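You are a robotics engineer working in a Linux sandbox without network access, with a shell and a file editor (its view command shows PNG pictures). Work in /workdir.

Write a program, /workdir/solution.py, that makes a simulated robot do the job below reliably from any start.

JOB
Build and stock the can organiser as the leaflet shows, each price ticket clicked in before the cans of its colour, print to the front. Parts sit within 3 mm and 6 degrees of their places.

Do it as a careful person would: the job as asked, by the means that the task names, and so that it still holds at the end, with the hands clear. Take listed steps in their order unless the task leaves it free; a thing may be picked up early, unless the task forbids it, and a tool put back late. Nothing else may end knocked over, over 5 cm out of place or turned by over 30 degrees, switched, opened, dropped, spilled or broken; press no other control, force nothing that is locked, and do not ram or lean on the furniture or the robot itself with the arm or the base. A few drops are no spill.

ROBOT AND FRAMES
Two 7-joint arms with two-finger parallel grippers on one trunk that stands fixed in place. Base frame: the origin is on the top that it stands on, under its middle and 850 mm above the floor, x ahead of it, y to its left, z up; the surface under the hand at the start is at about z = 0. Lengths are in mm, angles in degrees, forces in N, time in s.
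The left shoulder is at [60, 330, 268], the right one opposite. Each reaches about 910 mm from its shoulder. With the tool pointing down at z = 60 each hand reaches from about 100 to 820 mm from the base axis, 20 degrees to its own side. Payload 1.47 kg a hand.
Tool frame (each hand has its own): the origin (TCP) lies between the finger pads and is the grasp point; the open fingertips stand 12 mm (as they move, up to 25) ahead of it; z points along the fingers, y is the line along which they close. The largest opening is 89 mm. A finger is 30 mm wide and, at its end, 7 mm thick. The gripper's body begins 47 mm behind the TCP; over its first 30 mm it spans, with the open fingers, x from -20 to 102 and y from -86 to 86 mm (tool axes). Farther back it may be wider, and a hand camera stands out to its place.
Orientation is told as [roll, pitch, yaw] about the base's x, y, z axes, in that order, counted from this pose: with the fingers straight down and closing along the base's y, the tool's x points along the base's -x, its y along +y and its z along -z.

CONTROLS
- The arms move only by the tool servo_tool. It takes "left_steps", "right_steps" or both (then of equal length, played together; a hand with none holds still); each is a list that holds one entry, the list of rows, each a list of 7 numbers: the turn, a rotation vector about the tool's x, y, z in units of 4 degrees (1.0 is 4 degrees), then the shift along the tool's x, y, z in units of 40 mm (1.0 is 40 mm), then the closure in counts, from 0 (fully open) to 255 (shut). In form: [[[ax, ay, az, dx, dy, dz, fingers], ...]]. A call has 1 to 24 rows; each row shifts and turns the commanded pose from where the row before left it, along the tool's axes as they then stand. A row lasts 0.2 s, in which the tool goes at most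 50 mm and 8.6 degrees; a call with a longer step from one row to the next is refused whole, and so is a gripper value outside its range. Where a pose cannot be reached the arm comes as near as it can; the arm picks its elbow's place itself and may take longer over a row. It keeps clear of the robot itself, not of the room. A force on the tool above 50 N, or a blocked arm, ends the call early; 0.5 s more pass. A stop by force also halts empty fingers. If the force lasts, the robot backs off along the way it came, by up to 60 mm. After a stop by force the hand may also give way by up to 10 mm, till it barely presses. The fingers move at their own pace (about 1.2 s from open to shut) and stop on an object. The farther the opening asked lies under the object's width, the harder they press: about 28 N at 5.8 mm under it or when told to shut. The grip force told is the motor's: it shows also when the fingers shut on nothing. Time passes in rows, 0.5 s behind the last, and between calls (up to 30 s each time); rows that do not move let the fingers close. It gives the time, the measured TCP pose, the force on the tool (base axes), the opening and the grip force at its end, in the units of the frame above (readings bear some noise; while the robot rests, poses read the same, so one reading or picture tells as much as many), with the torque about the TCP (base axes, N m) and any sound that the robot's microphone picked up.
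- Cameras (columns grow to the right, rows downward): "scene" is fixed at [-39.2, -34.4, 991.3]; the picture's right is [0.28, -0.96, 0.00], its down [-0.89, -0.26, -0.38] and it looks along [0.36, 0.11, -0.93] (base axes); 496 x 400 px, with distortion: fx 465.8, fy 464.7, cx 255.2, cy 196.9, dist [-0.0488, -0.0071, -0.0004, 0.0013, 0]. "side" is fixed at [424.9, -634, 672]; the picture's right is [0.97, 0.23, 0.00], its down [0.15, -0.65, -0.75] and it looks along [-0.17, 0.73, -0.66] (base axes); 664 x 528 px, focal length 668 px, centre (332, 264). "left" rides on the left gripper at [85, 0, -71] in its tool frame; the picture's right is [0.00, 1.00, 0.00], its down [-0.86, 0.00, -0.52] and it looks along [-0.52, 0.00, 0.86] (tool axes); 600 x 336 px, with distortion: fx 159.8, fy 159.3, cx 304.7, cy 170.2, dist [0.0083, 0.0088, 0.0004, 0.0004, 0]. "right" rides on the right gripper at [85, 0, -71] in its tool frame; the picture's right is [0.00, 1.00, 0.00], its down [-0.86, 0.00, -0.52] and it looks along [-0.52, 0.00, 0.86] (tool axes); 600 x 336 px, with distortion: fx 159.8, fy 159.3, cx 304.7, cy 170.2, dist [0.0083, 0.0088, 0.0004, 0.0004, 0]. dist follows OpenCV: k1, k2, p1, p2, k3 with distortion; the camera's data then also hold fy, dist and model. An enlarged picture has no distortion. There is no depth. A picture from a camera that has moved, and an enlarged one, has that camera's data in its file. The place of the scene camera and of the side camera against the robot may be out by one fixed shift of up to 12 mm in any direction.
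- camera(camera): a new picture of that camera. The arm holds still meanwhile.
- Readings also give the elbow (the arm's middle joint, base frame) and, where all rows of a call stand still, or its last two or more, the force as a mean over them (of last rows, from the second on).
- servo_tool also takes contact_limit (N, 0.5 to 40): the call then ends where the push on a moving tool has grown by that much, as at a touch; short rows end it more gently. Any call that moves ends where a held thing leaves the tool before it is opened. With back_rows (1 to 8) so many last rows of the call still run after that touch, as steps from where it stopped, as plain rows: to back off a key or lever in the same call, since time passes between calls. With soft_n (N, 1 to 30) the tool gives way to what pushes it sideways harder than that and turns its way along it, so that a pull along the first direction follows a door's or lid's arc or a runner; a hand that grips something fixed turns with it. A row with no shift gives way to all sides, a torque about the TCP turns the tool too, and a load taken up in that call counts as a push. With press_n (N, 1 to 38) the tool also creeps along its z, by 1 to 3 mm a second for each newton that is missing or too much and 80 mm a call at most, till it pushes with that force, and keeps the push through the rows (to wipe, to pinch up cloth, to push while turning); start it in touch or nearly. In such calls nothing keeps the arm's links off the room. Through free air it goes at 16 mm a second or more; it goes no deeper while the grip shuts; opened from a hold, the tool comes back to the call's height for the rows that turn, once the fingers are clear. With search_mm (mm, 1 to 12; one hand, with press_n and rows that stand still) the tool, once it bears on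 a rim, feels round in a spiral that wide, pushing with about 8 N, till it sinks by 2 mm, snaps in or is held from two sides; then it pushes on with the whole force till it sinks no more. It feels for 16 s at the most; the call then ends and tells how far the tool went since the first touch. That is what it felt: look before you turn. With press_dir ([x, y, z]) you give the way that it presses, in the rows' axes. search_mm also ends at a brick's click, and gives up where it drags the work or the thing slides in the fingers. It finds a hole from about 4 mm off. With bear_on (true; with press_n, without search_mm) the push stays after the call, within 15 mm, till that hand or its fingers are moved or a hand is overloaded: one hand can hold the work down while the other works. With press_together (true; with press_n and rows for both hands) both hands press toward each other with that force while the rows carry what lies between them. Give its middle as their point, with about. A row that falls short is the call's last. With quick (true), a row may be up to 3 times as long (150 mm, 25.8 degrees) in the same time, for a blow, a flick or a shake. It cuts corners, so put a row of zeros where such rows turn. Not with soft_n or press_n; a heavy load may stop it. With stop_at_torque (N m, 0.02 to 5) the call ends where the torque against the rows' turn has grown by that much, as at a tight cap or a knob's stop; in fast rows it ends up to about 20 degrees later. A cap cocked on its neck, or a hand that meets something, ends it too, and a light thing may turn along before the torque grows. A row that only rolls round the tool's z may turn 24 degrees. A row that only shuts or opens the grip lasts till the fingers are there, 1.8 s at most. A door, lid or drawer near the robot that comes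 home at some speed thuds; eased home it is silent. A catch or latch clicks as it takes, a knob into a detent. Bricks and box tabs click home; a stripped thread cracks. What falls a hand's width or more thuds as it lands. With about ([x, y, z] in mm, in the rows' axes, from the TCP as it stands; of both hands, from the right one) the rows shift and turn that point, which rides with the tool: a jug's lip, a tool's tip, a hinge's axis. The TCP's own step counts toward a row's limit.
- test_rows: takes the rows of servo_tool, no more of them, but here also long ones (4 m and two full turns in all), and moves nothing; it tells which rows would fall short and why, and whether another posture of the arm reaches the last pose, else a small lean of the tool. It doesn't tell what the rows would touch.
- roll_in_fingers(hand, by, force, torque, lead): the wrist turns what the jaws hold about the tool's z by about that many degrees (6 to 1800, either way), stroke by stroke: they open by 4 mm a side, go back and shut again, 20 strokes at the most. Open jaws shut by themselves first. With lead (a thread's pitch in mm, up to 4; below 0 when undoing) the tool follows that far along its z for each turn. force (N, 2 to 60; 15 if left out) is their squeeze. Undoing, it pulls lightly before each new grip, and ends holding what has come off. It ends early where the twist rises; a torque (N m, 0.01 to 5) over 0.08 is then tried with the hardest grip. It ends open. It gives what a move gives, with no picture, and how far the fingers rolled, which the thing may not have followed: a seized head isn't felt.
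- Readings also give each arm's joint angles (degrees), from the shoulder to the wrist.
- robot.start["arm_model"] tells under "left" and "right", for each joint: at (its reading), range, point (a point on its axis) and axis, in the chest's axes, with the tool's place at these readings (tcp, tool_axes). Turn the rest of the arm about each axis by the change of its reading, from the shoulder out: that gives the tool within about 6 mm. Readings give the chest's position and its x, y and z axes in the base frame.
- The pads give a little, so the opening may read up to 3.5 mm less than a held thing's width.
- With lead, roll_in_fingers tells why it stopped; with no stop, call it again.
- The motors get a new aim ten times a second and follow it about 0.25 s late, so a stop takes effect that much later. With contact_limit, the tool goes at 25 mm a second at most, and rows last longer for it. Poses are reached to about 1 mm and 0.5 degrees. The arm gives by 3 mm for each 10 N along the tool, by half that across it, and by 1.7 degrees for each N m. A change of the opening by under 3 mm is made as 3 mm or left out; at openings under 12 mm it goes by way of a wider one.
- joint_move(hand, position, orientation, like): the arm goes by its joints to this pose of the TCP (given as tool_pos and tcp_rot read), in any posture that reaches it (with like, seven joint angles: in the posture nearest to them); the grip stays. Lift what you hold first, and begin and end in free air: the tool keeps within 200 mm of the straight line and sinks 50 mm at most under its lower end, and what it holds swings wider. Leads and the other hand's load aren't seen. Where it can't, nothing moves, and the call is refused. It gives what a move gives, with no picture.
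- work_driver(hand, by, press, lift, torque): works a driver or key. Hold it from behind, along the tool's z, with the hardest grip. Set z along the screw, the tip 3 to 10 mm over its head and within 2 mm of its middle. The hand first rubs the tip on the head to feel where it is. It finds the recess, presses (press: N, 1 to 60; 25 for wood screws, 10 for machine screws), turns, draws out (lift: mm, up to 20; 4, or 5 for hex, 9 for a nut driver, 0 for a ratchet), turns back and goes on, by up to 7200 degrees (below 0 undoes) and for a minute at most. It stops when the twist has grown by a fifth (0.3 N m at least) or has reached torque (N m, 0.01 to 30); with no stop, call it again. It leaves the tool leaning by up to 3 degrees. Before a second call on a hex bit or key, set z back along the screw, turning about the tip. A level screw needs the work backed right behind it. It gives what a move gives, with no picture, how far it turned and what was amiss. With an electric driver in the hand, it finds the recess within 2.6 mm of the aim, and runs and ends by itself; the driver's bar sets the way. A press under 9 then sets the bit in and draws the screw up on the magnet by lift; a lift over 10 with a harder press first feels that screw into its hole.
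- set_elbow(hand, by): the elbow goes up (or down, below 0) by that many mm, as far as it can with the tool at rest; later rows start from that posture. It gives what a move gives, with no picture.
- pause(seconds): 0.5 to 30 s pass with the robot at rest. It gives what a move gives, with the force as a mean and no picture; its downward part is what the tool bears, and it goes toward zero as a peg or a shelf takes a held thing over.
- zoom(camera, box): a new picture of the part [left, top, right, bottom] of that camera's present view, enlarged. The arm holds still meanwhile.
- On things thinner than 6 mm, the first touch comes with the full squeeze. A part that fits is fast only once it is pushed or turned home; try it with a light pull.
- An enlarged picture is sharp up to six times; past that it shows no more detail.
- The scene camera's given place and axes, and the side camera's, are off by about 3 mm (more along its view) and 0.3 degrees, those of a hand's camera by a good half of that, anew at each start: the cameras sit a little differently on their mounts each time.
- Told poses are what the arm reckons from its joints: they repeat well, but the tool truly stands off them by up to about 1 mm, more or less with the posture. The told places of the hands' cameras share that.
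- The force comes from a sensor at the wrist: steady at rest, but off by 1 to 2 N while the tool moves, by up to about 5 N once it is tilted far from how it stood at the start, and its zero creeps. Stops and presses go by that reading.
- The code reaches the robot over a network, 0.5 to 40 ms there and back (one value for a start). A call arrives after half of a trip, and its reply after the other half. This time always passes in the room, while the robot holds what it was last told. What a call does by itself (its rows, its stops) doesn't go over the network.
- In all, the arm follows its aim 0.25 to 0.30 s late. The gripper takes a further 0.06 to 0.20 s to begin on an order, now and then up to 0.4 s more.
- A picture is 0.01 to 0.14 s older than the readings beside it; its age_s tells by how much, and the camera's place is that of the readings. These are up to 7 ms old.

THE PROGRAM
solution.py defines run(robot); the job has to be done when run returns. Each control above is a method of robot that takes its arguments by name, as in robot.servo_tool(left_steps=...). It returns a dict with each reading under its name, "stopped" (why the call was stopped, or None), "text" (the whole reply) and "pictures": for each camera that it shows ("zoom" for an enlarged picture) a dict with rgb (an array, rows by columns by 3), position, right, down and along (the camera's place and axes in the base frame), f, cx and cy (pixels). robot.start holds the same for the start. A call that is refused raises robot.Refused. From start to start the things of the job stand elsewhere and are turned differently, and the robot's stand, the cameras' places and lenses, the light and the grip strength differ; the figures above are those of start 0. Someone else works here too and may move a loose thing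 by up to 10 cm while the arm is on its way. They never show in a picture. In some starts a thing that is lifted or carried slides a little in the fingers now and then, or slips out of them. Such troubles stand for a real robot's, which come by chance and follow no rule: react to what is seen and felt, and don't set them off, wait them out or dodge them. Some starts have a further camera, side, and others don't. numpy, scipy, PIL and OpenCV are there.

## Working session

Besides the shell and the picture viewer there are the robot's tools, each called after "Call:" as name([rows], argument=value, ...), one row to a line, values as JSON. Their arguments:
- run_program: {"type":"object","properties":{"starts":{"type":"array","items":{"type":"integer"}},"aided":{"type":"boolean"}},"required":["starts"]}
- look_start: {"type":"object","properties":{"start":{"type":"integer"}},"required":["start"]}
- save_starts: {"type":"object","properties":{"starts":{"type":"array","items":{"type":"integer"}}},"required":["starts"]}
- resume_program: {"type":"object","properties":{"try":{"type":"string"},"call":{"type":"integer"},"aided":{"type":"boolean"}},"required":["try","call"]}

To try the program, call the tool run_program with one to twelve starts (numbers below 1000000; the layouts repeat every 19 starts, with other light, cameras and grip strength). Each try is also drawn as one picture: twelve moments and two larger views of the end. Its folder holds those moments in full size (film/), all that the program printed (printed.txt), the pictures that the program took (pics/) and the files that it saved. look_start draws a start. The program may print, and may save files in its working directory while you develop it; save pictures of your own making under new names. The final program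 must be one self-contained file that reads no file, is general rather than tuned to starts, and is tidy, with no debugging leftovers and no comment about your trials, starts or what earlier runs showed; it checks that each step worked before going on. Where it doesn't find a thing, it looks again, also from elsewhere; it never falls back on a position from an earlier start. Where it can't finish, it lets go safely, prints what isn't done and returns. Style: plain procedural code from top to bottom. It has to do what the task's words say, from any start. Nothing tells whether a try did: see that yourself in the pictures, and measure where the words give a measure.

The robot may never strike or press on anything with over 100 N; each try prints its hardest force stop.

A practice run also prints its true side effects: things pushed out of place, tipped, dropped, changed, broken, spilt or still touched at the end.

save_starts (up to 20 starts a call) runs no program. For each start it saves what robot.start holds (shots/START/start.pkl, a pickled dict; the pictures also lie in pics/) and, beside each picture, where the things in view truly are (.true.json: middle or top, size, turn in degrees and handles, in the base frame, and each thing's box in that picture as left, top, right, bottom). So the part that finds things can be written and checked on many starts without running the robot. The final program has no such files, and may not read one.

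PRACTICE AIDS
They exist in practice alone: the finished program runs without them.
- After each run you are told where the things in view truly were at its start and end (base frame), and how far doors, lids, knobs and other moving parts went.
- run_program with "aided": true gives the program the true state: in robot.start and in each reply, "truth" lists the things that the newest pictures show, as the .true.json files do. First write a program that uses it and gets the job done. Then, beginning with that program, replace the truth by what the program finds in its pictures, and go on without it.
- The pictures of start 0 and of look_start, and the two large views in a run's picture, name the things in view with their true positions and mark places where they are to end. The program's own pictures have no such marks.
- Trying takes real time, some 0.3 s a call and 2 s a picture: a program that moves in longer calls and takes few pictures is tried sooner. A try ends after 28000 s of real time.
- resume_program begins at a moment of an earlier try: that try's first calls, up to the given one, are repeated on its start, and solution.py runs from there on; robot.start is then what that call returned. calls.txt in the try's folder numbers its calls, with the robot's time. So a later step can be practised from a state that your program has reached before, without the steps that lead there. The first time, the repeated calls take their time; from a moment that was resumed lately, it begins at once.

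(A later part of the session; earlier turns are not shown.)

Call:
run_program(starts=[119,120,121,124,125,128,129,131,132,137,142,152])

```text
start 119: the program ran to its end; ended at 848 s after 589 calls; force stops 0; side effects: none; picture: runs/045_start119/film.png
truly, at the start (base frame, mm): organiser base middle [240.0, 96.0, 9.0], turned -84.0 degrees; lane divider middle [409.0, 444.0, 39.0], turned -3.0 degrees; lane divider middle [406.0, 388.0, 39.0], turned -3.0 degrees; lane divider middle [403.0, 332.0, 39.0], turned -3.0 degrees; lane divider middle [400.0, 276.0, 39.0], turned -3.0 degrees; low stop middle [259.0, 440.0, 31.0], turned -93.0 degrees; low stop middle [255.0, 368.0, 31.0], turned -93.0 degrees; low stop middle [251.0, 296.0, 31.0], turned -93.0 degrees; tall stop middle [304.0, 438.0, 49.0], turned -93.0 degrees; tall stop middle [300.0, 366.0, 49.0], turned -93.0 degrees; tall stop middle [296.0, 294.0, 49.0], turned -93.0 degrees; stout can middle [330.0, -229.0, 72.0], turned 0.0 degrees; stout can middle [430.0, -85.0, 72.0], turned -25.0 degrees; pale ale can middle [330.0, -85.0, 72.0], turned 25.0 degrees; pale ale can middle [430.0, -157.0, 72.0], turned 0.0 degrees; pilsner can middle [330.0, -157.0, 72.0], turned 50.0 degrees
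truly, at the end (base frame, mm): organiser base middle [240.0, 96.0, 9.0], turned -84.0 degrees; lane divider middle [259.0, -2.0, 41.0], turned -174.0 degrees; lane divider middle [252.0, 64.0, 41.0], turned -174.0 degrees; lane divider middle [245.0, 129.0, 41.0], turned -174.0 degrees; lane divider middle [238.0, 195.0, 41.0], turned 6.0 degrees; low stop middle [194.0, 24.0, 33.0], turned -84.0 degrees; low stop middle [187.0, 91.0, 33.0], turned -84.0 degrees; low stop middle [180.0, 156.0, 33.0], turned -84.0 degrees; tall stop middle [302.0, 103.0, 51.0], turned -84.0 degrees; tall stop middle [309.0, 37.0, 51.0], turned -84.0 degrees; tall stop middle [296.0, 168.0, 51.0], turned -84.0 degrees; stout can middle [266.0, 165.0, 74.0], turned 6.0 degrees; stout can middle [210.0, 159.0, 74.0], turned 7.0 degrees; pale ale can middle [218.0, 93.0, 74.0], turned 5.0 degrees; pale ale can middle [272.0, 99.0, 74.0], turned 7.0 degrees; pilsner can middle [224.0, 28.0, 74.0], turned 8.0 degrees
The organiser is built and stocked.

start 120: the program ran to its end; ended at 1525 s after 975 calls; force stops 0; side effects: none; picture: runs/045_start120/film.png
truly, at the start (base frame, mm): organiser base middle [330.0, 260.0, 9.0], turned -94.0 degrees; lane divider middle [416.0, 600.0, 39.0], turned -3.0 degrees; lane divider middle [413.0, 544.0, 39.0], turned -3.0 degrees; lane divider middle [410.0, 488.0, 39.0], turned -3.0 degrees; lane divider middle [407.0, 432.0, 39.0], turned -3.0 degrees; low stop middle [266.0, 596.0, 31.0], turned -93.0 degrees; low stop middle [262.0, 524.0, 31.0], turned -93.0 degrees; low stop middle [258.0, 452.0, 31.0], turned -93.0 degrees; tall stop middle [311.0, 594.0, 49.0], turned -93.0 degrees; tall stop middle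 [307.0, 522.0, 49.0], turned -93.0 degrees; tall stop middle [303.0, 450.0, 49.0], turned -93.0 degrees; stout can middle [329.0, -74.0, 72.0], turned 3.0 degrees; stout can middle [420.0, 75.0, 72.0], turned -22.0 degrees; pale ale can middle [320.0, 69.0, 72.0], turned 28.0 degrees; pale ale can middle [424.0, 4.0, 72.0], turned 3.0 degrees; pilsner can middle [324.0, -2.0, 72.0], turned 53.0 degrees
truly, at the end (base frame, mm): organiser base middle [330.0, 260.0, 9.0], turned -94.0 degrees; lane divider middle [331.0, 160.0, 41.0], turned -4.0 degrees; lane divider middle [336.0, 226.0, 41.0], turned -4.0 degrees; lane divider middle [341.0, 292.0, 41.0], turned -4.0 degrees; lane divider middle [345.0, 358.0, 41.0], turned -4.0 degrees; low stop middle [281.0, 329.0, 33.0], turned -94.0 degrees; low stop middle [272.0, 198.0, 33.0], turned -94.0 degrees; low stop middle [276.0, 264.0, 33.0], turned -94.0 degrees; tall stop middle [392.0, 255.0, 51.0], turned -94.0 degrees; tall stop middle [387.0, 189.0, 51.0], turned -94.0 degrees; tall stop middle [397.0, 321.0, 51.0], turned -94.0 degrees; stout can middle [367.0, 323.0, 74.0], turned -4.0 degrees; stout can middle [312.0, 327.0, 74.0], turned -3.0 degrees; pale ale can middle [308.0, 261.0, 74.0], turned -5.0 degrees; pale ale can middle [363.0, 258.0, 74.0], turned 1.0 degrees; pilsner can middle [301.0, 195.0, 74.0], turned -6.0 degrees
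The organiser is built and stocked.

start 121: the program ran to its end; ended at 845 s after 602 calls; force stops 0; side effects: none; picture: runs/045_start121/film.png
truly, at the start (base frame, mm): organiser base middle [316.0, 103.0, 9.0], turned -87.0 degrees; lane divider middle [358.0, 447.0, 39.0], turned 2.0 degrees; lane divider middle [360.0, 391.0, 39.0], turned 2.0 degrees; lane divider middle [362.0, 335.0, 39.0], turned 2.0 degrees; lane divider middle [365.0, 279.0, 39.0], turned 2.0 degrees; low stop middle [208.0, 429.0, 31.0], turned -88.0 degrees; low stop middle [211.0, 357.0, 31.0], turned -88.0 degrees; low stop middle [214.0, 285.0, 31.0], turned -88.0 degrees; tall stop middle [253.0, 431.0, 49.0], turned -88.0 degrees; tall stop middle [256.0, 359.0, 49.0], turned -88.0 degrees; tall stop middle [259.0, 287.0, 49.0], turned -88.0 degrees; stout can middle [280.0, -229.0, 72.0], turned 0.0 degrees; stout can middle [370.0, -77.0, 72.0], turned 81.0 degrees; pale ale can middle [272.0, -69.0, 72.0], turned -31.0 degrees; pale ale can middle [380.0, -157.0, 72.0], turned 0.0 degrees; pilsner can middle [280.0, -157.0, 72.0], turned 50.0 degrees
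truly, at the end (base frame, mm): organiser base middle [316.0, 103.0, 9.0], turned -87.0 degrees; lane divider middle [328.0, 4.0, 41.0], turned -177.0 degrees; lane divider middle [326.0, 70.0, 41.0], turned 3.0 degrees; lane divider middle [322.0, 136.0, 41.0], turned -177.0 degrees; lane divider middle [318.0, 202.0, 41.0], turned 3.0 degrees; low stop middle [265.0, 34.0, 33.0], turned 93.0 degrees; low stop middle [262.0, 100.0, 33.0], turned -87.0 degrees; low stop middle [259.0, 165.0, 33.0], turned -87.0 degrees; tall stop middle [378.0, 106.0, 51.0], turned -87.0 degrees; tall stop middle [381.0, 39.0, 51.0], turned -87.0 degrees; tall stop middle [374.0, 172.0, 51.0], turned -87.0 degrees; stout can middle [345.0, 170.0, 74.0], turned 4.0 degrees; stout can middle [289.0, 167.0, 74.0], turned 3.0 degrees; pale ale can middle [293.0, 101.0, 74.0], turned 4.0 degrees; pale ale can middle [347.0, 104.0, 74.0], turned 1.0 degrees; pilsner can middle [295.0, 34.0, 74.0], turned 8.0 degrees
The organiser is built and stocked.

start 124: the program ran to its end; ended at 770 s after 569 calls; force stops 0; side effects: none; picture: runs/045_start124/film.png
truly, at the start (base frame, mm): organiser base middle [292.0, 208.0, 9.0], turned -93.0 degrees; lane divider middle [355.0, 541.0, 39.0], turned 0.0 degrees; lane divider middle [355.0, 485.0, 39.0], turned 0.0 degrees; lane divider middle [355.0, 429.0, 39.0], turned 0.0 degrees; lane divider middle [355.0, 373.0, 39.0], turned 0.0 degrees; low stop middle [205.0, 529.0, 31.0], turned -90.0 degrees; low stop middle [205.0, 457.0, 31.0], turned -90.0 degrees; low stop middle [205.0, 385.0, 31.0], turned -90.0 degrees; tall stop middle [250.0, 529.0, 49.0], turned -90.0 degrees; tall stop middle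 [250.0, 457.0, 49.0], turned -90.0 degrees; tall stop middle [250.0, 385.0, 49.0], turned -90.0 degrees; stout can middle [292.0, -123.0, 72.0], turned 2.0 degrees; stout can middle [387.0, 25.0, 72.0], turned -23.0 degrees; pale ale can middle [287.0, 21.0, 72.0], turned 27.0 degrees; pale ale can middle [389.0, -47.0, 72.0], turned 2.0 degrees; pilsner can middle [290.0, -51.0, 72.0], turned 52.0 degrees
truly, at the end (base frame, mm): organiser base middle [318.0, 209.0, 9.0], turned -93.0 degrees; lane divider middle [320.0, 110.0, 41.0], turned -4.0 degrees; lane divider middle [323.0, 176.0, 41.0], turned 177.0 degrees; lane divider middle [327.0, 241.0, 41.0], turned 177.0 degrees; lane divider middle [331.0, 307.0, 41.0], turned -3.0 degrees; low stop middle [260.0, 146.0, 33.0], turned -93.0 degrees; low stop middle [264.0, 212.0, 33.0], turned 87.0 degrees; low stop middle [268.0, 277.0, 33.0], turned -93.0 degrees; tall stop middle [380.0, 206.0, 51.0], turned -93.0 degrees; tall stop middle [376.0, 140.0, 51.0], turned -93.0 degrees; tall stop middle [384.0, 271.0, 51.0], turned -93.0 degrees; stout can middle [354.0, 273.0, 74.0], turned -4.0 degrees; stout can middle [298.0, 276.0, 74.0], turned -3.0 degrees; pale ale can middle [295.0, 211.0, 74.0], turned -4.0 degrees; pale ale can middle [350.0, 206.0, 74.0], turned -2.0 degrees; pilsner can middle [291.0, 144.0, 74.0], turned -7.0 degrees
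The organiser is built and stocked.

start 125: the program ran to its end; ended at 809 s after 579 calls; force stops 0; side effects: none; picture: runs/045_start125/film.png
truly, at the start (base frame, mm): organiser base middle [326.0, 107.0, 9.0], turned -93.0 degrees; lane divider middle [390.0, 439.0, 39.0], turned -1.0 degrees; lane divider middle [389.0, 383.0, 39.0], turned -1.0 degrees; lane divider middle [388.0, 327.0, 39.0], turned -1.0 degrees; lane divider middle [386.0, 271.0, 39.0], turned -1.0 degrees; low stop middle [240.0, 431.0, 31.0], turned -91.0 degrees; low stop middle [238.0, 359.0, 31.0], turned -91.0 degrees; low stop middle [237.0, 287.0, 31.0], turned -91.0 degrees; tall stop middle [285.0, 430.0, 49.0], turned -91.0 degrees; tall stop middle [283.0, 358.0, 49.0], turned -91.0 degrees; tall stop middle [282.0, 286.0, 49.0], turned -91.0 degrees; stout can middle [330.0, -226.0, 72.0], turned -1.0 degrees; stout can middle [434.0, -85.0, 72.0], turned -26.0 degrees; pale ale can middle [334.0, -82.0, 72.0], turned 24.0 degrees; pale ale can middle [432.0, -157.0, 72.0], turned -1.0 degrees; pilsner can middle [332.0, -154.0, 72.0], turned 49.0 degrees
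truly, at the end (base frame, mm): organiser base middle [326.0, 107.0, 9.0], turned -94.0 degrees; lane divider middle [329.0, 7.0, 41.0], turned 176.0 degrees; lane divider middle [332.0, 73.0, 41.0], turned 176.0 degrees; lane divider middle [337.0, 139.0, 41.0], turned 177.0 degrees; lane divider middle [341.0, 205.0, 41.0], turned -3.0 degrees; low stop middle [269.0, 45.0, 33.0], turned 86.0 degrees; low stop middle [273.0, 110.0, 33.0], turned -93.0 degrees; low stop middle [277.0, 176.0, 33.0], turned -93.0 degrees; tall stop middle [389.0, 103.0, 51.0], turned -94.0 degrees; tall stop middle [384.0, 37.0, 51.0], turned -94.0 degrees; tall stop middle [392.0, 168.0, 51.0], turned -93.0 degrees; stout can middle [363.0, 170.0, 74.0], turned -2.0 degrees; stout can middle [308.0, 175.0, 74.0], turned -2.0 degrees; pale ale can middle [304.0, 107.0, 74.0], turned -3.0 degrees; pale ale can middle [359.0, 104.0, 74.0], turned -4.0 degrees; pilsner can middle [299.0, 41.0, 74.0], turned -2.0 degrees
The organiser is built and stocked.

start 128: the program ran to its end; ended at 765 s after 543 calls; force stops 0; side effects: none; picture: runs/045_start128/film.png
truly, at the start (base frame, mm): organiser base middle [334.0, 101.0, 9.0], turned -91.0 degrees; lane divider middle [355.0, 441.0, 39.0], turned 0.0 degrees; lane divider middle [355.0, 385.0, 39.0], turned 0.0 degrees; lane divider middle [355.0, 329.0, 39.0], turned 0.0 degrees; lane divider middle [355.0, 273.0, 39.0], turned 0.0 degrees; low stop middle [205.0, 429.0, 31.0], turned -90.0 degrees; low stop middle [205.0, 357.0, 31.0], turned -90.0 degrees; low stop middle [205.0, 285.0, 31.0], turned -90.0 degrees; tall stop middle [250.0, 429.0, 49.0], turned -90.0 degrees; tall stop middle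 [250.0, 357.0, 49.0], turned -90.0 degrees; tall stop middle [250.0, 285.0, 49.0], turned -90.0 degrees; stout can middle [280.0, -229.0, 72.0], turned 0.0 degrees; stout can middle [397.0, -86.0, 72.0], turned -103.0 degrees; pale ale can middle [290.0, -68.0, 72.0], turned -82.0 degrees; pale ale can middle [380.0, -157.0, 72.0], turned 0.0 degrees; pilsner can middle [280.0, -157.0, 72.0], turned 50.0 degrees
truly, at the end (base frame, mm): organiser base middle [334.0, 101.0, 9.0], turned -91.0 degrees; lane divider middle [341.0, 2.0, 41.0], turned -1.0 degrees; lane divider middle [341.0, 68.0, 41.0], turned 179.0 degrees; lane divider middle [342.0, 134.0, 41.0], turned 179.0 degrees; lane divider middle [343.0, 200.0, 41.0], turned -1.0 degrees; low stop middle [279.0, 36.0, 33.0], turned 89.0 degrees; low stop middle [280.0, 103.0, 33.0], turned -91.0 degrees; low stop middle [281.0, 168.0, 33.0], turned -91.0 degrees; tall stop middle [396.0, 101.0, 51.0], turned -91.0 degrees; tall stop middle [395.0, 35.0, 51.0], turned -91.0 degrees; tall stop middle [397.0, 167.0, 51.0], turned -91.0 degrees; stout can middle [366.0, 166.0, 74.0], turned 1.0 degrees; stout can middle [310.0, 167.0, 74.0], turned -1.0 degrees; pale ale can middle [310.0, 100.0, 74.0], turned 0.0 degrees; pale ale can middle [365.0, 101.0, 74.0], turned 0.0 degrees; pilsner can middle [310.0, 35.0, 74.0], turned -1.0 degrees
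The organiser is built and stocked.

start 129: the program ran to its end; ended at 781 s after 560 calls; force stops 0; side effects: none; picture: runs/045_start129/film.png
truly, at the start (base frame, mm): organiser base middle [357.0, 263.0, 9.0], turned -91.0 degrees; lane divider middle [396.0, 597.0, 39.0], turned 1.0 degrees; lane divider middle [397.0, 541.0, 39.0], turned 1.0 degrees; lane divider middle [398.0, 485.0, 39.0], turned 1.0 degrees; lane divider middle [400.0, 429.0, 39.0], turned 1.0 degrees; low stop middle [246.0, 582.0, 31.0], turned -89.0 degrees; low stop middle [248.0, 510.0, 31.0], turned -89.0 degrees; low stop middle [250.0, 438.0, 31.0], turned -89.0 degrees; tall stop middle [291.0, 583.0, 49.0], turned -89.0 degrees; tall stop middle [293.0, 511.0, 49.0], turned -89.0 degrees; tall stop middle [295.0, 439.0, 49.0], turned -89.0 degrees; stout can middle [324.0, -71.0, 72.0], turned -4.0 degrees; stout can middle [435.0, 65.0, 72.0], turned -29.0 degrees; pale ale can middle [335.0, 72.0, 72.0], turned 21.0 degrees; pale ale can middle [429.0, -7.0, 72.0], turned -4.0 degrees; pilsner can middle [330.0, 1.0, 72.0], turned 46.0 degrees
truly, at the end (base frame, mm): organiser base middle [356.0, 263.0, 9.0], turned -91.0 degrees; lane divider middle [362.0, 164.0, 41.0], turned -1.0 degrees; lane divider middle [364.0, 230.0, 41.0], turned -1.0 degrees; lane divider middle [366.0, 296.0, 41.0], turned -1.0 degrees; lane divider middle [367.0, 362.0, 41.0], turned -1.0 degrees; low stop middle [301.0, 198.0, 33.0], turned -91.0 degrees; low stop middle [303.0, 264.0, 33.0], turned -91.0 degrees; low stop middle [304.0, 330.0, 33.0], turned -91.0 degrees; tall stop middle [419.0, 261.0, 51.0], turned -91.0 degrees; tall stop middle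 [417.0, 196.0, 51.0], turned -91.0 degrees; tall stop middle [420.0, 328.0, 51.0], turned -91.0 degrees; stout can middle [390.0, 328.0, 74.0], turned -3.0 degrees; stout can middle [335.0, 330.0, 74.0], turned -1.0 degrees; pale ale can middle [333.0, 264.0, 74.0], turned -1.0 degrees; pale ale can middle [389.0, 263.0, 74.0], turned -1.0 degrees; pilsner can middle [332.0, 198.0, 74.0], turned -2.0 degrees
The organiser is built and stocked.

start 131: the program ran to its end; ended at 1189 s after 800 calls; force stops 0; side effects: none; picture: runs/045_start131/film.png
truly, at the start (base frame, mm): organiser base middle [286.0, 256.0, 9.0], turned -90.0 degrees; lane divider middle [355.0, 591.0, 39.0], turned 0.0 degrees; lane divider middle [355.0, 535.0, 39.0], turned 0.0 degrees; lane divider middle [355.0, 479.0, 39.0], turned 0.0 degrees; lane divider middle [355.0, 423.0, 39.0], turned 0.0 degrees; low stop middle [205.0, 579.0, 31.0], turned -90.0 degrees; low stop middle [205.0, 507.0, 31.0], turned -90.0 degrees; low stop middle [205.0, 435.0, 31.0], turned -90.0 degrees; tall stop middle [250.0, 579.0, 49.0], turned -90.0 degrees; tall stop middle [250.0, 507.0, 49.0], turned -90.0 degrees; tall stop middle [250.0, 435.0, 49.0], turned -90.0 degrees; stout can middle [273.0, -70.0, 72.0], turned -4.0 degrees; stout can middle [383.0, 67.0, 72.0], turned -29.0 degrees; pale ale can middle [283.0, 74.0, 72.0], turned 21.0 degrees; pale ale can middle [378.0, -5.0, 72.0], turned -4.0 degrees; pilsner can middle [278.0, 2.0, 72.0], turned 46.0 degrees
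truly, at the end (base frame, mm): organiser base middle [330.0, 256.0, 9.0], turned -90.0 degrees; lane divider middle [337.0, 157.0, 41.0], turned 179.0 degrees; lane divider middle [338.0, 223.0, 41.0], turned -1.0 degrees; lane divider middle [338.0, 289.0, 41.0], turned 0.0 degrees; lane divider middle [339.0, 355.0, 41.0], turned 0.0 degrees; low stop middle [276.0, 191.0, 33.0], turned -90.0 degrees; low stop middle [276.0, 256.0, 33.0], turned 90.0 degrees; low stop middle [277.0, 322.0, 33.0], turned 90.0 degrees; tall stop middle [393.0, 256.0, 51.0], turned -90.0 degrees; tall stop middle [392.0, 190.0, 51.0], turned -90.0 degrees; tall stop middle [393.0, 321.0, 51.0], turned -90.0 degrees; stout can middle [362.0, 321.0, 74.0], turned 0.0 degrees; stout can middle [308.0, 322.0, 74.0], turned 1.0 degrees; pale ale can middle [306.0, 256.0, 74.0], turned -1.0 degrees; pale ale can middle [363.0, 255.0, 74.0], turned -1.0 degrees; pilsner can middle [305.0, 189.0, 74.0], turned 2.0 degrees
The organiser is built and stocked.

start 132: the program ran to its end; ended at 1399 s after 889 calls; force stops 0; side effects: none; picture: runs/045_start132/film.png
truly, at the start (base frame, mm): organiser base middle [233.0, 45.0, 9.0], turned 167.0 degrees; lane divider middle [363.0, 394.0, 39.0], turned -5.0 degrees; lane divider middle [358.0, 339.0, 39.0], turned -5.0 degrees; lane divider middle [353.0, 283.0, 39.0], turned -5.0 degrees; lane divider middle [348.0, 227.0, 39.0], turned -5.0 degrees; low stop middle [213.0, 396.0, 31.0], turned -95.0 degrees; low stop middle [206.0, 324.0, 31.0], turned -95.0 degrees; low stop middle [200.0, 252.0, 31.0], turned -95.0 degrees; tall stop middle [258.0, 392.0, 49.0], turned -95.0 degrees; tall stop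 middle [251.0, 320.0, 49.0], turned -95.0 degrees; tall stop middle [245.0, 248.0, 49.0], turned -95.0 degrees; stout can middle [278.0, -274.0, 72.0], turned -2.0 degrees; stout can middle [383.0, -134.0, 72.0], turned -27.0 degrees; pale ale can middle [283.0, -130.0, 72.0], turned 23.0 degrees; pale ale can middle [381.0, -205.0, 72.0], turned -2.0 degrees; pilsner can middle [281.0, -202.0, 72.0], turned 48.0 degrees
truly, at the end (base frame, mm): organiser base middle [233.0, 45.0, 9.0], turned 167.0 degrees; lane divider middle [134.0, 59.0, 41.0], turned -103.0 degrees; lane divider middle [199.0, 44.0, 41.0], turned -103.0 degrees; lane divider middle [263.0, 29.0, 41.0], turned -103.0 degrees; lane divider middle [328.0, 15.0, 41.0], turned -103.0 degrees; low stop middle [181.0, 113.0, 33.0], turned -13.0 degrees; low stop middle [245.0, 98.0, 33.0], turned -13.0 degrees; low stop middle [309.0, 83.0, 33.0], turned 167.0 degrees; tall stop middle [219.0, -15.0, 51.0], turned -13.0 degrees; tall stop middle [155.0, -1.0, 51.0], turned 167.0 degrees; tall stop middle [283.0, -30.0, 51.0], turned 167.0 degrees; stout can middle [291.0, -1.0, 74.0], turned -101.0 degrees; stout can middle [303.0, 53.0, 74.0], turned -97.0 degrees; pale ale can middle [238.0, 68.0, 74.0], turned -103.0 degrees; pale ale can middle [225.0, 13.0, 74.0], turned -103.0 degrees; pilsner can middle [174.0, 82.0, 74.0], turned -110.0 degrees
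solution.py:1705: RuntimeWarning: invalid value encountered in arccos
  log(cell, "spotted", part.kind, part.colour, pose, scores, "tilt", np.degrees(np.arccos(pose[2, 2])), truth(cell, part, pose), [fit[1:] for fit in cell.last_fits[:8]])  # DEV
The organiser is built and stocked.

start 137: the program ran to its end; ended at 1146 s after 794 calls; force stops 0; side effects: none; picture: runs/045_start137/film.png
truly, at the start (base frame, mm): organiser base middle [259.0, 265.0, 9.0], turned -88.0 degrees; lane divider middle [355.0, 591.0, 39.0], turned 0.0 degrees; lane divider middle [355.0, 535.0, 39.0], turned 0.0 degrees; lane divider middle [355.0, 479.0, 39.0], turned 0.0 degrees; lane divider middle [355.0, 423.0, 39.0], turned 0.0 degrees; low stop middle [205.0, 579.0, 31.0], turned -90.0 degrees; low stop middle [205.0, 507.0, 31.0], turned -90.0 degrees; low stop middle [205.0, 435.0, 31.0], turned -90.0 degrees; tall stop middle [250.0, 579.0, 49.0], turned -90.0 degrees; tall stop middle [250.0, 507.0, 49.0], turned -90.0 degrees; tall stop middle [250.0, 435.0, 49.0], turned -90.0 degrees; stout can middle [280.0, -79.0, 72.0], turned 0.0 degrees; stout can middle [364.0, 76.0, 72.0], turned -8.0 degrees; pale ale can middle [280.0, 65.0, 72.0], turned 25.0 degrees; pale ale can middle [380.0, -7.0, 72.0], turned 0.0 degrees; pilsner can middle [280.0, -7.0, 72.0], turned 50.0 degrees
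truly, at the end (base frame, mm): organiser base middle [332.0, 264.0, 9.0], turned -88.0 degrees; lane divider middle [343.0, 165.0, 41.0], turned -178.0 degrees; lane divider middle [341.0, 231.0, 41.0], turned -178.0 degrees; lane divider middle [339.0, 297.0, 41.0], turned 2.0 degrees; lane divider middle [337.0, 363.0, 41.0], turned 2.0 degrees; low stop middle [280.0, 197.0, 33.0], turned -88.0 degrees; low stop middle [278.0, 262.0, 33.0], turned -89.0 degrees; low stop middle [276.0, 328.0, 33.0], turned -89.0 degrees; tall stop middle [394.0, 265.0, 51.0], turned -88.0 degrees; tall stop middle [396.0, 200.0, 51.0], turned -88.0 degrees; tall stop middle [392.0, 331.0, 51.0], turned -88.0 degrees; stout can middle [363.0, 330.0, 74.0], turned 1.0 degrees; stout can middle [307.0, 329.0, 74.0], turned 0.0 degrees; pale ale can middle [308.0, 263.0, 74.0], turned 1.0 degrees; pale ale can middle [364.0, 265.0, 74.0], turned 2.0 degrees; pilsner can middle [310.0, 198.0, 74.0], turned 3.0 degrees
The organiser is built and stocked.

start 142: the program ran to its end; ended at 327 s after 209 calls; force stops 0; side effects: none; picture: runs/045_start142/film.png
truly, at the start (base frame, mm): organiser base middle [266.0, 152.0, 9.0], turned -93.0 degrees; lane divider middle [351.0, 487.0, 39.0], turned -5.0 degrees; lane divider middle [346.0, 431.0, 39.0], turned -5.0 degrees; lane divider middle [340.0, 375.0, 39.0], turned -5.0 degrees; lane divider middle [335.0, 320.0, 39.0], turned -5.0 degrees; low stop middle [201.0, 489.0, 31.0], turned -95.0 degrees; low stop middle [194.0, 417.0, 31.0], turned -95.0 degrees; low stop middle [187.0, 346.0, 31.0], turned -95.0 degrees; tall stop middle [246.0, 485.0, 49.0], turned -95.0 degrees; tall stop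 middle [239.0, 413.0, 49.0], turned -95.0 degrees; tall stop middle [232.0, 342.0, 49.0], turned -95.0 degrees; stout can middle [280.0, -179.0, 72.0], turned 0.0 degrees; stout can middle [370.0, -26.0, 72.0], turned -90.0 degrees; pale ale can middle [280.0, -35.0, 72.0], turned 25.0 degrees; pale ale can middle [380.0, -107.0, 72.0], turned 0.0 degrees; pilsner can middle [280.0, -107.0, 72.0], turned 50.0 degrees
truly, at the end (base frame, mm): organiser base middle [266.0, 152.0, 9.0], turned -93.0 degrees; lane divider middle [351.0, 487.0, 39.0], turned -5.0 degrees; lane divider middle [346.0, 431.0, 39.0], turned -5.0 degrees; lane divider middle [340.0, 375.0, 39.0], turned -5.0 degrees; lane divider middle [335.0, 320.0, 39.0], turned -5.0 degrees; low stop middle [209.0, 88.0, 33.0], turned 87.0 degrees; low stop middle [212.0, 155.0, 33.0], turned -93.0 degrees; low stop middle [294.0, 275.0, 25.0], turned 0.0 degrees; tall stop middle [328.0, 148.0, 51.0], turned -93.0 degrees; tall stop middle [325.0, 82.0, 51.0], turned -93.0 degrees; tall stop middle [332.0, 215.0, 51.0], turned -93.0 degrees; stout can middle [280.0, -179.0, 72.0], turned 0.0 degrees; stout can middle [370.0, -26.0, 72.0], turned -90.0 degrees; pale ale can middle [280.0, -35.0, 72.0], turned 25.0 degrees; pale ale can middle [380.0, -107.0, 72.0], turned 0.0 degrees; pilsner can middle [280.0, -107.0, 72.0], turned 50.0 degrees
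Stopped: the low stop does not go into its place
Not in place: green low stop, white divider, white divider, white divider, white divider, orange can, blue can, black can, orange can, blue can, black can, blue ticket, orange ticket, black ticket

start 152: the program ran to its end; ended at 989 s after 711 calls; force stops 0; side effects: none; picture: runs/045_start152/film.png
truly, at the start (base frame, mm): organiser base middle [287.0, 57.0, 9.0], turned -89.0 degrees; lane divider middle [355.0, 391.0, 39.0], turned 0.0 degrees; lane divider middle [355.0, 335.0, 39.0], turned 0.0 degrees; lane divider middle [355.0, 279.0, 39.0], turned 0.0 degrees; lane divider middle [355.0, 223.0, 39.0], turned 0.0 degrees; low stop middle [205.0, 379.0, 31.0], turned -90.0 degrees; low stop middle [205.0, 307.0, 31.0], turned -90.0 degrees; low stop middle [205.0, 235.0, 31.0], turned -90.0 degrees; tall stop middle [250.0, 379.0, 49.0], turned -90.0 degrees; tall stop middle [250.0, 307.0, 49.0], turned -90.0 degrees; tall stop middle [250.0, 235.0, 49.0], turned -90.0 degrees; stout can middle [285.0, -274.0, 72.0], turned 4.0 degrees; stout can middle [375.0, -124.0, 72.0], turned -21.0 degrees; pale ale can middle [276.0, -130.0, 72.0], turned 29.0 degrees; pale ale can middle [380.0, -196.0, 72.0], turned 4.0 degrees; pilsner can middle [280.0, -202.0, 72.0], turned 54.0 degrees
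truly, at the end (base frame, mm): organiser base middle [287.0, 57.0, 9.0], turned -89.0 degrees; lane divider middle [295.0, -41.0, 41.0], turned -180.0 degrees; lane divider middle [295.0, 25.0, 41.0], turned 1.0 degrees; lane divider middle [295.0, 90.0, 41.0], turned -179.0 degrees; lane divider middle [294.0, 157.0, 41.0], turned 1.0 degrees; low stop middle [234.0, -9.0, 33.0], turned 91.0 degrees; low stop middle [233.0, 57.0, 33.0], turned -89.0 degrees; low stop middle [232.0, 123.0, 33.0], turned -89.0 degrees; tall stop middle [349.0, 58.0, 51.0], turned -89.0 degrees; tall stop middle [349.0, -8.0, 51.0], turned -89.0 degrees; tall stop middle [348.0, 124.0, 51.0], turned -89.0 degrees; stout can middle [318.0, 124.0, 74.0], turned 4.0 degrees; stout can middle [262.0, 124.0, 74.0], turned -2.0 degrees; pale ale can middle [263.0, 57.0, 74.0], turned -1.0 degrees; pale ale can middle [319.0, 57.0, 74.0], turned 3.0 degrees; pilsner can middle [263.0, -8.0, 74.0], turned -2.0 degrees
Stopped: the ticket does not go into its place
Not in place: blue ticket, orange ticket, black ticket
```

```bash
cd /workdir; python3 dev/taps.py 045 | cut -c1-260; grep -l "leant on" runs/045*/replies.txt; echo; sed -n '/5 low stop/,$p' runs/045_start142/log.txt | sed -E 's/ +/ /g' | cut -c1-230 | grep -v "~ grip" | head -70
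```

```text
119 16 blue left 0 OFF(1.0 0.53) 0=10.0 (1.3,0.00)=10.0 (-1.3,0.00)=2.7 P10(164.0 21.6 61.0)*
119 18 black right lean OFF(-0.25 -0.93) 0=1.7 P14(151.0 153.2 60.9)*
120 17 orange left lean IH(0.87 0.67) 0.90 H IH(2.6 2.6) 0.99 0=-0.93*
120 18 black right lean OFF(-1.1 1.8) 0=9.7 (1.3,0.00)=9.7 (-1.3,0.00)=9.9 (0,-1.4)=1.9 P10(248.5 332.0 61.3) P14(248.5 332.1 61.2) P22(248.3 331.7 59.8)*
121 16 blue right  IH(1.2 2.6) 0.62 H H IH(1.7 2.2) 0.98 0=-0.54*
121 17 orange left lean OFF(1.3 2.5) 0=9.7 (1.3,0.00)=9.9 (-1.3,0.00)=10.0 (0,-1.4)=8.5 (0,1.4)=9.9 (1.3,-1.4)=9.9 (-1.3,-1.4)=2.7 P10(232.4 98.7 60.7)*
124 16 blue left 0 OFF(0.52 2.6) 0=10.1 (1.3,0.00)=9.9 (-1.3,0.00)=8.2 (0,-1.4)=3.3 P10(230.8 148.0 60.4)*
124 17 orange left lean IH(0.76 4.3) 0.78 H IH(2.3 3.8) 0.93 0=-1.2*
124 18 black right lean OFF(0.83 1.7) 0=9.8 (1.3,0.00)=9.6 (-1.3,0.00)=7.3 (0,-1.4)=3.8 P10(237.3 280.0 60.3) P14(236.9 279.8 59.6)*
125 16 blue right  IH(1.4 0.55) 0.65 H IH(2.5 0.75) 0.72 H IH(3.0 1.3) 0.99 0=-0.45*
125 17 orange left lean OFF(-0.56 2.5) 0=9.2 (1.3,0.00)=9.6 (-1.3,0.00)=8.9 (0,-1.4)=2.5 P10(244.0 111.8 60.4)*
128 16 blue right  IH(0.93 0.27) 0.86 H IH(2.4 2.8) 0.99 0=9.8 (1.3,0.00)=9.5 (-1.3,0.00)=2.9 P10(250.2 36.3 61.8)*
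128 17 orange left lean OFF(0.19 0.15) 0=1.4 P14(249.9 102.0 60.8)*
128 18 black left  OFF(-1.5 1.5) 0=8.3 (1.3,0.00)=2.0 P10(251.0 168.3 60.7)*
129 16 blue right  IH(1.4 1.6) 0.69 H IH(3.1 1.2) 0.98 0=0.34*
129 18 black left  OFF(-1.0 -1.8) 0=7.7 (1.3,0.00)=1.7 P10(273.7 330.9 60.6)*
131 16 blue left 0 OFF(0.33 2.4) 0=9.9 (1.3,0.00)=9.6 (-1.3,0.00)=9.9 (0,-1.4)=2.6 P10(245.3 190.6 60.1)*
131 17 orange left lean OFF(1.1 0.61) 0=7.7 (1.3,0.00)=10.0 (-1.3,0.00)=1.4 P10(247.7 256.6 60.5)*
131 18 black left  IH(1.0 0.75) 0.94 H IH(1.4 4.0) 0.80 H IH(2.1 3.4) 0.87 0=-0.50*
132 16 blue right  OFF(-1.3 -1.4) 0=9.7 (1.3,0.00)=3.2 P10(187.5 142.0 60.2)*
132 17 orange left lean IH(1.1 0.70) 0.84 H IH(3.4 1.3) 0.99 0=8.6 (1.3,0.00)=8.7 (-1.3,0.00)=6.5 (0,-1.4)=8.6 (0,1.4)=1.3 P10(252.2 128.8 58.7)*
132 18 black right lean IH(1.1 1.8) 0.85 H IH(3.1 0.59) 0.95 OFF(0.39 1.7) 0=-0.36*
137 16 blue right  IH(2.5 7.0) 0.76 H IH(2.0 1.8) 0.91 0=2.9*
137 17 orange left lean OFF(-0.31 -2.0) 0=9.6 (1.3,0.00)=9.9 (-1.3,0.00)=9.8 (0,-1.4)=9.7 (0,1.4)=5.8 (1.3,-1.4)=9.7 (-1.3,-1.4)=9.8 (1.3,1.4)=3.2 P10(250.5 261.0 59.7)*
137 18 black left  OFF(1.0 2.8) 0=12.6 (1.3,0.00)=12.9 (-1.3,0.00)=5.5 P10(250.6 327.6 63.7) P14(250.1 327.3 63.0)*
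152 16 blue right  0=0.84 P14(204.5 -6.7 61.2) P22(204.6 -6.5 61.1) P32(205.6 -6.5 53.8) IH(4.1 1.6) 0.57 0=-2.7 P14(204.6 -6.5 53.5) P22(204.6 -6.4 53.5) P32(205.3 -6.3 48.1) IH(3.4 10.6) 0.55 0=14.3 (1.3,0.00)=14.1 (-1.3,0.00)=13.9 (0,-1.4)=14.2 (0,1.4)=14.1

 208 #154 v33 5 low stop green right lean (fallen 15.0 0 52 20.9 21) cost 49.4 None
 236 #159 v34 ~ carrier (0.58 0.16) 0.98
 236 #159 v34 seen <187.3 345.6 16.0|-95.7> 0.98 (0.01 0.03) 0.02 
 240 #161 v34 ~ reached -1.1 (0.00 -0.50 0.70)
 244 #164 v34 NO DELIVERY None
 244 #164 v34 hand-over options 34 (67.0 67.0 72.0)
 244 #164 v34 meeting 0.79 <387.8 55.5 347.6|0.8> (3.4 -20.1 -14.6 148.2 78.8 92.6 -51.6) (18.0 -26.0 -5.3 145.8 84.4 69.5 -130.7)
 262 #174 v34 taker (0.08 0.05 0.05) 
 267 #177 v34 HANDED OVER True
 270 #179 v34 NO DELIVERY None
 270 #179 v34 hand-over options 80 (2.7 2.7 5.7)
 270 #179 v34 meeting 0.82 <410.0 24.6 425.2|-178.2> (0.36 -11.0 -6.9 139.7 90.9 103.0 115.7) (11.4 -27.9 -6.0 137.3 80.8 77.0 -44.6)
 272 #180 v34 REFUSED left (0.36 -11.0 -6.9 139.7 90.9 103.0 115.7) it found no way there; nothing moved
 272 #180 v34 NO DELIVERY None
 272 #180 v34 hand-over options 80 (2.7 2.7 5.7)
 272 #180 v34 meeting 0.82 <410.0 24.6 425.2|-178.2> (19.6 -12.1 -24.8 139.7 89.1 99.3 115.7) (11.4 -27.9 -6.0 137.3 80.8 77.0 -44.6)
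 272 #180 v34 REFUSED left (19.6 -12.1 -24.8 139.7 89.1 99.3 115.7) it found no way there; nothing moved
 272 #180 v34 NO DELIVERY None
 272 #180 v34 hand-over options 80 (2.7 2.7 5.7)
 272 #180 v34 meeting 0.82 <410.0 24.6 425.2|-178.2> (-27.8 -11.7 19.4 139.7 93.5 108.1 115.8) (11.4 -27.9 -6.0 137.3 80.8 77.0 -44.6)
 272 #180 v34 REFUSED left (-27.8 -11.7 19.4 139.7 93.5 108.1 115.8) it found no way there; nothing moved
 272 #180 v34 NO DELIVERY None
 272 #180 v34 hand-over options 80 (2.7 2.7 5.7)
 272 #180 v34 meeting 0.82 <410.0 24.6 425.2|-178.2> (40.6 -15.6 -43.7 139.7 86.3 93.7 115.8) (11.4 -27.9 -6.0 137.3 80.8 77.0 -44.6)
 272 #180 v34 REFUSED left (40.6 -15.6 -43.7 139.7 86.3 93.7 115.8) it found no way there; nothing moved
 272 #180 v34 NO DELIVERY None
 272 #180 v34 hand-over options 80 (2.7 2.7 5.7)
 272 #180 v34 meeting 0.82 <319.8 46.5 295.4|-16.9> (-14.8 13.6 2.7 155.9 81.5 116.8 -45.5) (51.5 -46.7 -22.3 156.2 57.5 42.8 -151.0)
 272 #180 v34 REFUSED left (-14.8 13.6 2.7 155.9 81.5 116.8 -45.5) it found no way there; nothing moved
 272 #180 v34 NO DELIVERY None
 272 #180 v34 hand-over options 80 (2.7 2.7 5.7)
 272 #180 v34 meeting 0.82 <319.8 46.5 295.4|-16.9> (5.1 14.2 -16.8 155.8 83.0 121.2 -46.1) (51.5 -46.7 -22.3 156.2 57.5 42.8 -151.0)
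 272 #180 v34 REFUSED left (5.1 14.2 -16.8 155.8 83.0 121.2 -46.1) it found no way there; nothing moved
 272 #180 v34 NO DELIVERY None
 272 #180 v34 hand-over options 80 (2.7 2.7 5.7)
 272 #180 v34 meeting 0.82 <319.8 46.5 295.4|-16.9> (-36.4 14.8 23.8 156.1 79.8 111.8 -44.7) (51.5 -46.7 -22.3 156.2 57.5 42.8 -151.0)
 272 #180 v34 REFUSED left (-36.4 14.8 23.8 156.1 79.8 111.8 -44.7) it found no way there; nothing moved
 272 #180 v34 NO DELIVERY None
 272 #180 v34 hand-over options 80 (2.7 2.7 5.7)
 272 #180 v34 meeting 0.82 <387.8 55.9 347.8|-16.4> (-1.3 -11.9 -11.7 147.8 82.4 101.1 26.6) (15.4 -21.3 -6.1 146.9 89.8 77.5 -142.8)
 293 #186 v34 taker (-0.65 0.59 0.33) 
 297 #189 v34 HANDED OVER True
 302 #191 v34 TROUBLE Traceback (most recent call last):
 File "solution.py", line 2589, in run
 do_job(cell)
 ~~~~~~^^^^^^
 File "solution.py", line 2545, in do_job
 build(cell, sum(kind in PLATES for kind, *_ in LEAFLET))
 ~~~~~^^^^^^^^^^^^^^^^^^^^^^^^^^^^^^^^^^^^^^^^^^^^^^^^^^^
 File "solution.py", line 2540, in build
 try_step(cell, step)
 ~~~~~~~~^^^^^^^^^^^^
 File "solution.py", line 2514, in try_step
 if not deliver(cell, step, plan.stopover, fallen):
 ~~~~~~~^^^^^^^^^^^^^^^^^^^^^^^^^^^^^^^^^^^
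 File "solution.py", line 2677, in deliver
 return _deliver(cell, step, stopover, fallen)
 File "solution.py", line 2359, in deliver
 raise RuntimeError(f"the {part.kind} does not go into its place")
RuntimeError: the low stop does not go into its place

 318 #196 v34 ~ let go (0.30 -0.40 0.20)
 327 #202 v34 end 367.7
```

```bash
cd /workdir && sed -n '/16 ticket/,$p' runs/045_start152/log.txt | sed -E 's/ +/ /g' | cut -c1-200 | grep -v "~ grip" | grep -v "down" | head -70
```

```text
 562 #413 v69 16 ticket blue left lean 0 cost 4.0 None
 568 #418 v70 seen <194.7 -135.3 16.0|-86.7> 1.0 (2.5 0.59) 0.27 
 572 #420 v70 ~ reached 0.20 (0.10 0.20 0.30)
 578 #425 v70 FORCED DROP transit 0.15 (197.1 -117.0 180.5) 4.3
 579 #426 v70 HEARD thud
 581 #428 v70 SLIPPED OUT (thud)
 581 #428 v70 16 ticket blue left lean 0 cost 3.2 None
 585 #432 v71 seen None 0.00 False False 
 585 #432 v71 LOST ticket blue <194.7 -135.3 16.0|-86.7> None (thud)
 589 #436 v72 sheet <183.5 -280.3 5.0|-0.4> 1.0 0.74
 598 #443 v73 carrier (0.85 0.75) 0.79
 613 #455 v77 spotted ticket blue <213.0 -35.5 19.2|-92.9> (0.68 0.66) tilt 0.00 ((0.68 0.66) (0.68 0.66) (0.68 0.65) (0.61 0.62) (0.60 0.62) (0.60 0.62) (0.56 0.54) (0.56 0.54))
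 613 #455 v77 16 ticket blue right lean 0 cost 11.3 None
 628 #459 v78 seen <213.5 -35.4 19.2|-93.8> 0.85 (0.60 1.2) 0.72 
 632 #461 v78 ~ reached -0.04 (0.60 -0.40 0.10)
 639 #467 v79 ~ base <287.5 58.4 18.0|0.5> moved (2.2 0.32) 0.81
 639 #467 v79 load 
 644 #470 v79 pressed {'press_n': 14} (204.5 -6.7 61.2) (-0.90 -3.9 11.2) ()
 646 #471 v79 pressed {'press_n': 22} (204.6 -6.5 61.1) (-2.3 -7.1 21.0) ()
 648 #472 v79 pressed {'press_n': 32} (205.6 -6.5 53.8) (-3.2 -9.4 28.2) ()
 652 #478 v79 unloaded (204.7 -7.4 53.5) (1.1 -0.30 2.6)
 658 #482 v80 in hand (4.1 1.6) 0.57 was now 0.32 1.9 (0.57 0.52 0.41 0.34 0.49 0.24 0.27 0.26 0.22 0.39 0.30 0.35 0.27)
 660 #485 v81 ~ base <287.7 58.3 18.0|0.6> moved (0.20 0.04) 0.83
 660 #485 v81 load 
 666 #488 v81 pressed {'press_n': 14} (204.6 -6.5 53.5) (0.00 0.10 8.1) ()
 668 #489 v81 pressed {'press_n': 22} (204.6 -6.4 53.5) (-2.5 -6.3 20.8) ()
 669 #490 v81 pressed {'press_n': 32} (205.3 -6.3 48.1) (-3.8 -9.6 29.1) ()
 674 #496 v81 unloaded (204.9 -7.0 48.5) (0.70 0.50 3.1)
 679 #500 v82 in hand (3.4 10.6) 0.55 was now 0.12 10.5 (0.55 0.46 0.38 0.43 0.34 0.42 0.33 0.28 0.23 0.48 0.31 0.41 0.31)
 679 #500 v82 NO DELIVERY <196.3 -134.3 16.0|-87.5>
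 681 #501 v82 load 
 682 #503 v83 slot <196.8 -134.0 16.0|-86.6> (0.63 0.85) 1.0
 688 #507 v83 caught False (-7.0 -0.40 0.50) (0.80 -0.50 0.00)
 753 #551 v84 in hand (13.2 27.1) 0.40 was now 0.18 27.1 (0.28 0.19 0.18 0.17 0.11 -0.10 0.40 -0.10 0.25 -0.10 0.15 -0.10 0.10)
 754 #552 v84 load 
 755 #554 v85 slot <196.7 -134.3 16.0|-86.6> (0.44 0.85) 1.0
 762 #558 v85 caught False (-7.5 -0.20 0.60) (0.30 -0.70 0.10)
 826 #602 v86 in hand (0.71 9.6) 0.29 was now 0.08 9.7 (0.29 0.19 0.19 0.19 0.12 0.27 0.24 -0.10 0.25 -0.10 0.26 -0.10 0.23)
 826 #602 v86 NO DELIVERY <196.3 -134.3 16.0|-87.5>
 827 #603 v86 load 
 828 #605 v87 slot <196.9 -134.2 16.0|-86.7> (0.64 0.77) 1.0
 835 #609 v87 caught False (-6.9 -0.40 0.40) (0.10 -0.90 0.40)
 901 #653 v88 in hand (14.2 33.3) 0.26 was now 0.34 33.6 (0.26 0.16 0.16 0.11 0.12 0.11 0.26 -0.10 0.19 -0.10 0.23 -0.10 0.20)
 902 #654 v88 load 
 903 #656 v89 slot <196.8 -133.8 16.0|-86.7> (0.74 0.78) 1.0
 909 #660 v89 caught False (-7.5 0.40 0.40) (0.20 -0.70 0.20)
 975 #704 v90 in hand (14.3 34.1) 0.25 was now 0.30 33.9 (0.24 0.14 0.14 0.10 0.14 0.11 0.25 -0.10 0.21 -0.10 0.23 -0.10 0.21)
 975 #704 v90 NO DELIVERY <196.3 -134.3 16.0|-87.5>
 975 #704 v90 TROUBLE Traceback (most recent call last):
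 File "solution.py", line 2589, in run
 do_job(cell)
 ~~~~~~^^^^^^
 File "solution.py", line 2548, in do_job
 build(cell, len(LEAFLET))
 ~~~~~^^^^^^^^^^^^^^^^^^^^
 File "solution.py", line 2540, in build
 try_step(cell, step)
 ~~~~~~~~^^^^^^^^^^^^
 File "solution.py", line 2514, in try_step
 if not deliver(cell, step, plan.stopover, fallen):
 ~~~~~~~^^^^^^^^^^^^^^^^^^^^^^^^^^^^^^^^^^^
 File "solution.py", line 2677, in deliver
 return _deliver(cell, step, stopover, fallen)
 File "solution.py", line 2359, in deliver
 raise RuntimeError(f"the {part.kind} does not go into its place")
RuntimeError: the ticket does not go into its place

 981 #706 v90 STOP servo_tool stopped in row 23 (right hand): the held thing left the tool; the commanded pose is now the measured one
 981 #706 v90 ~ let go (0.10 -1.0 0.20)
 989 #711 v90 end 1008.7
```

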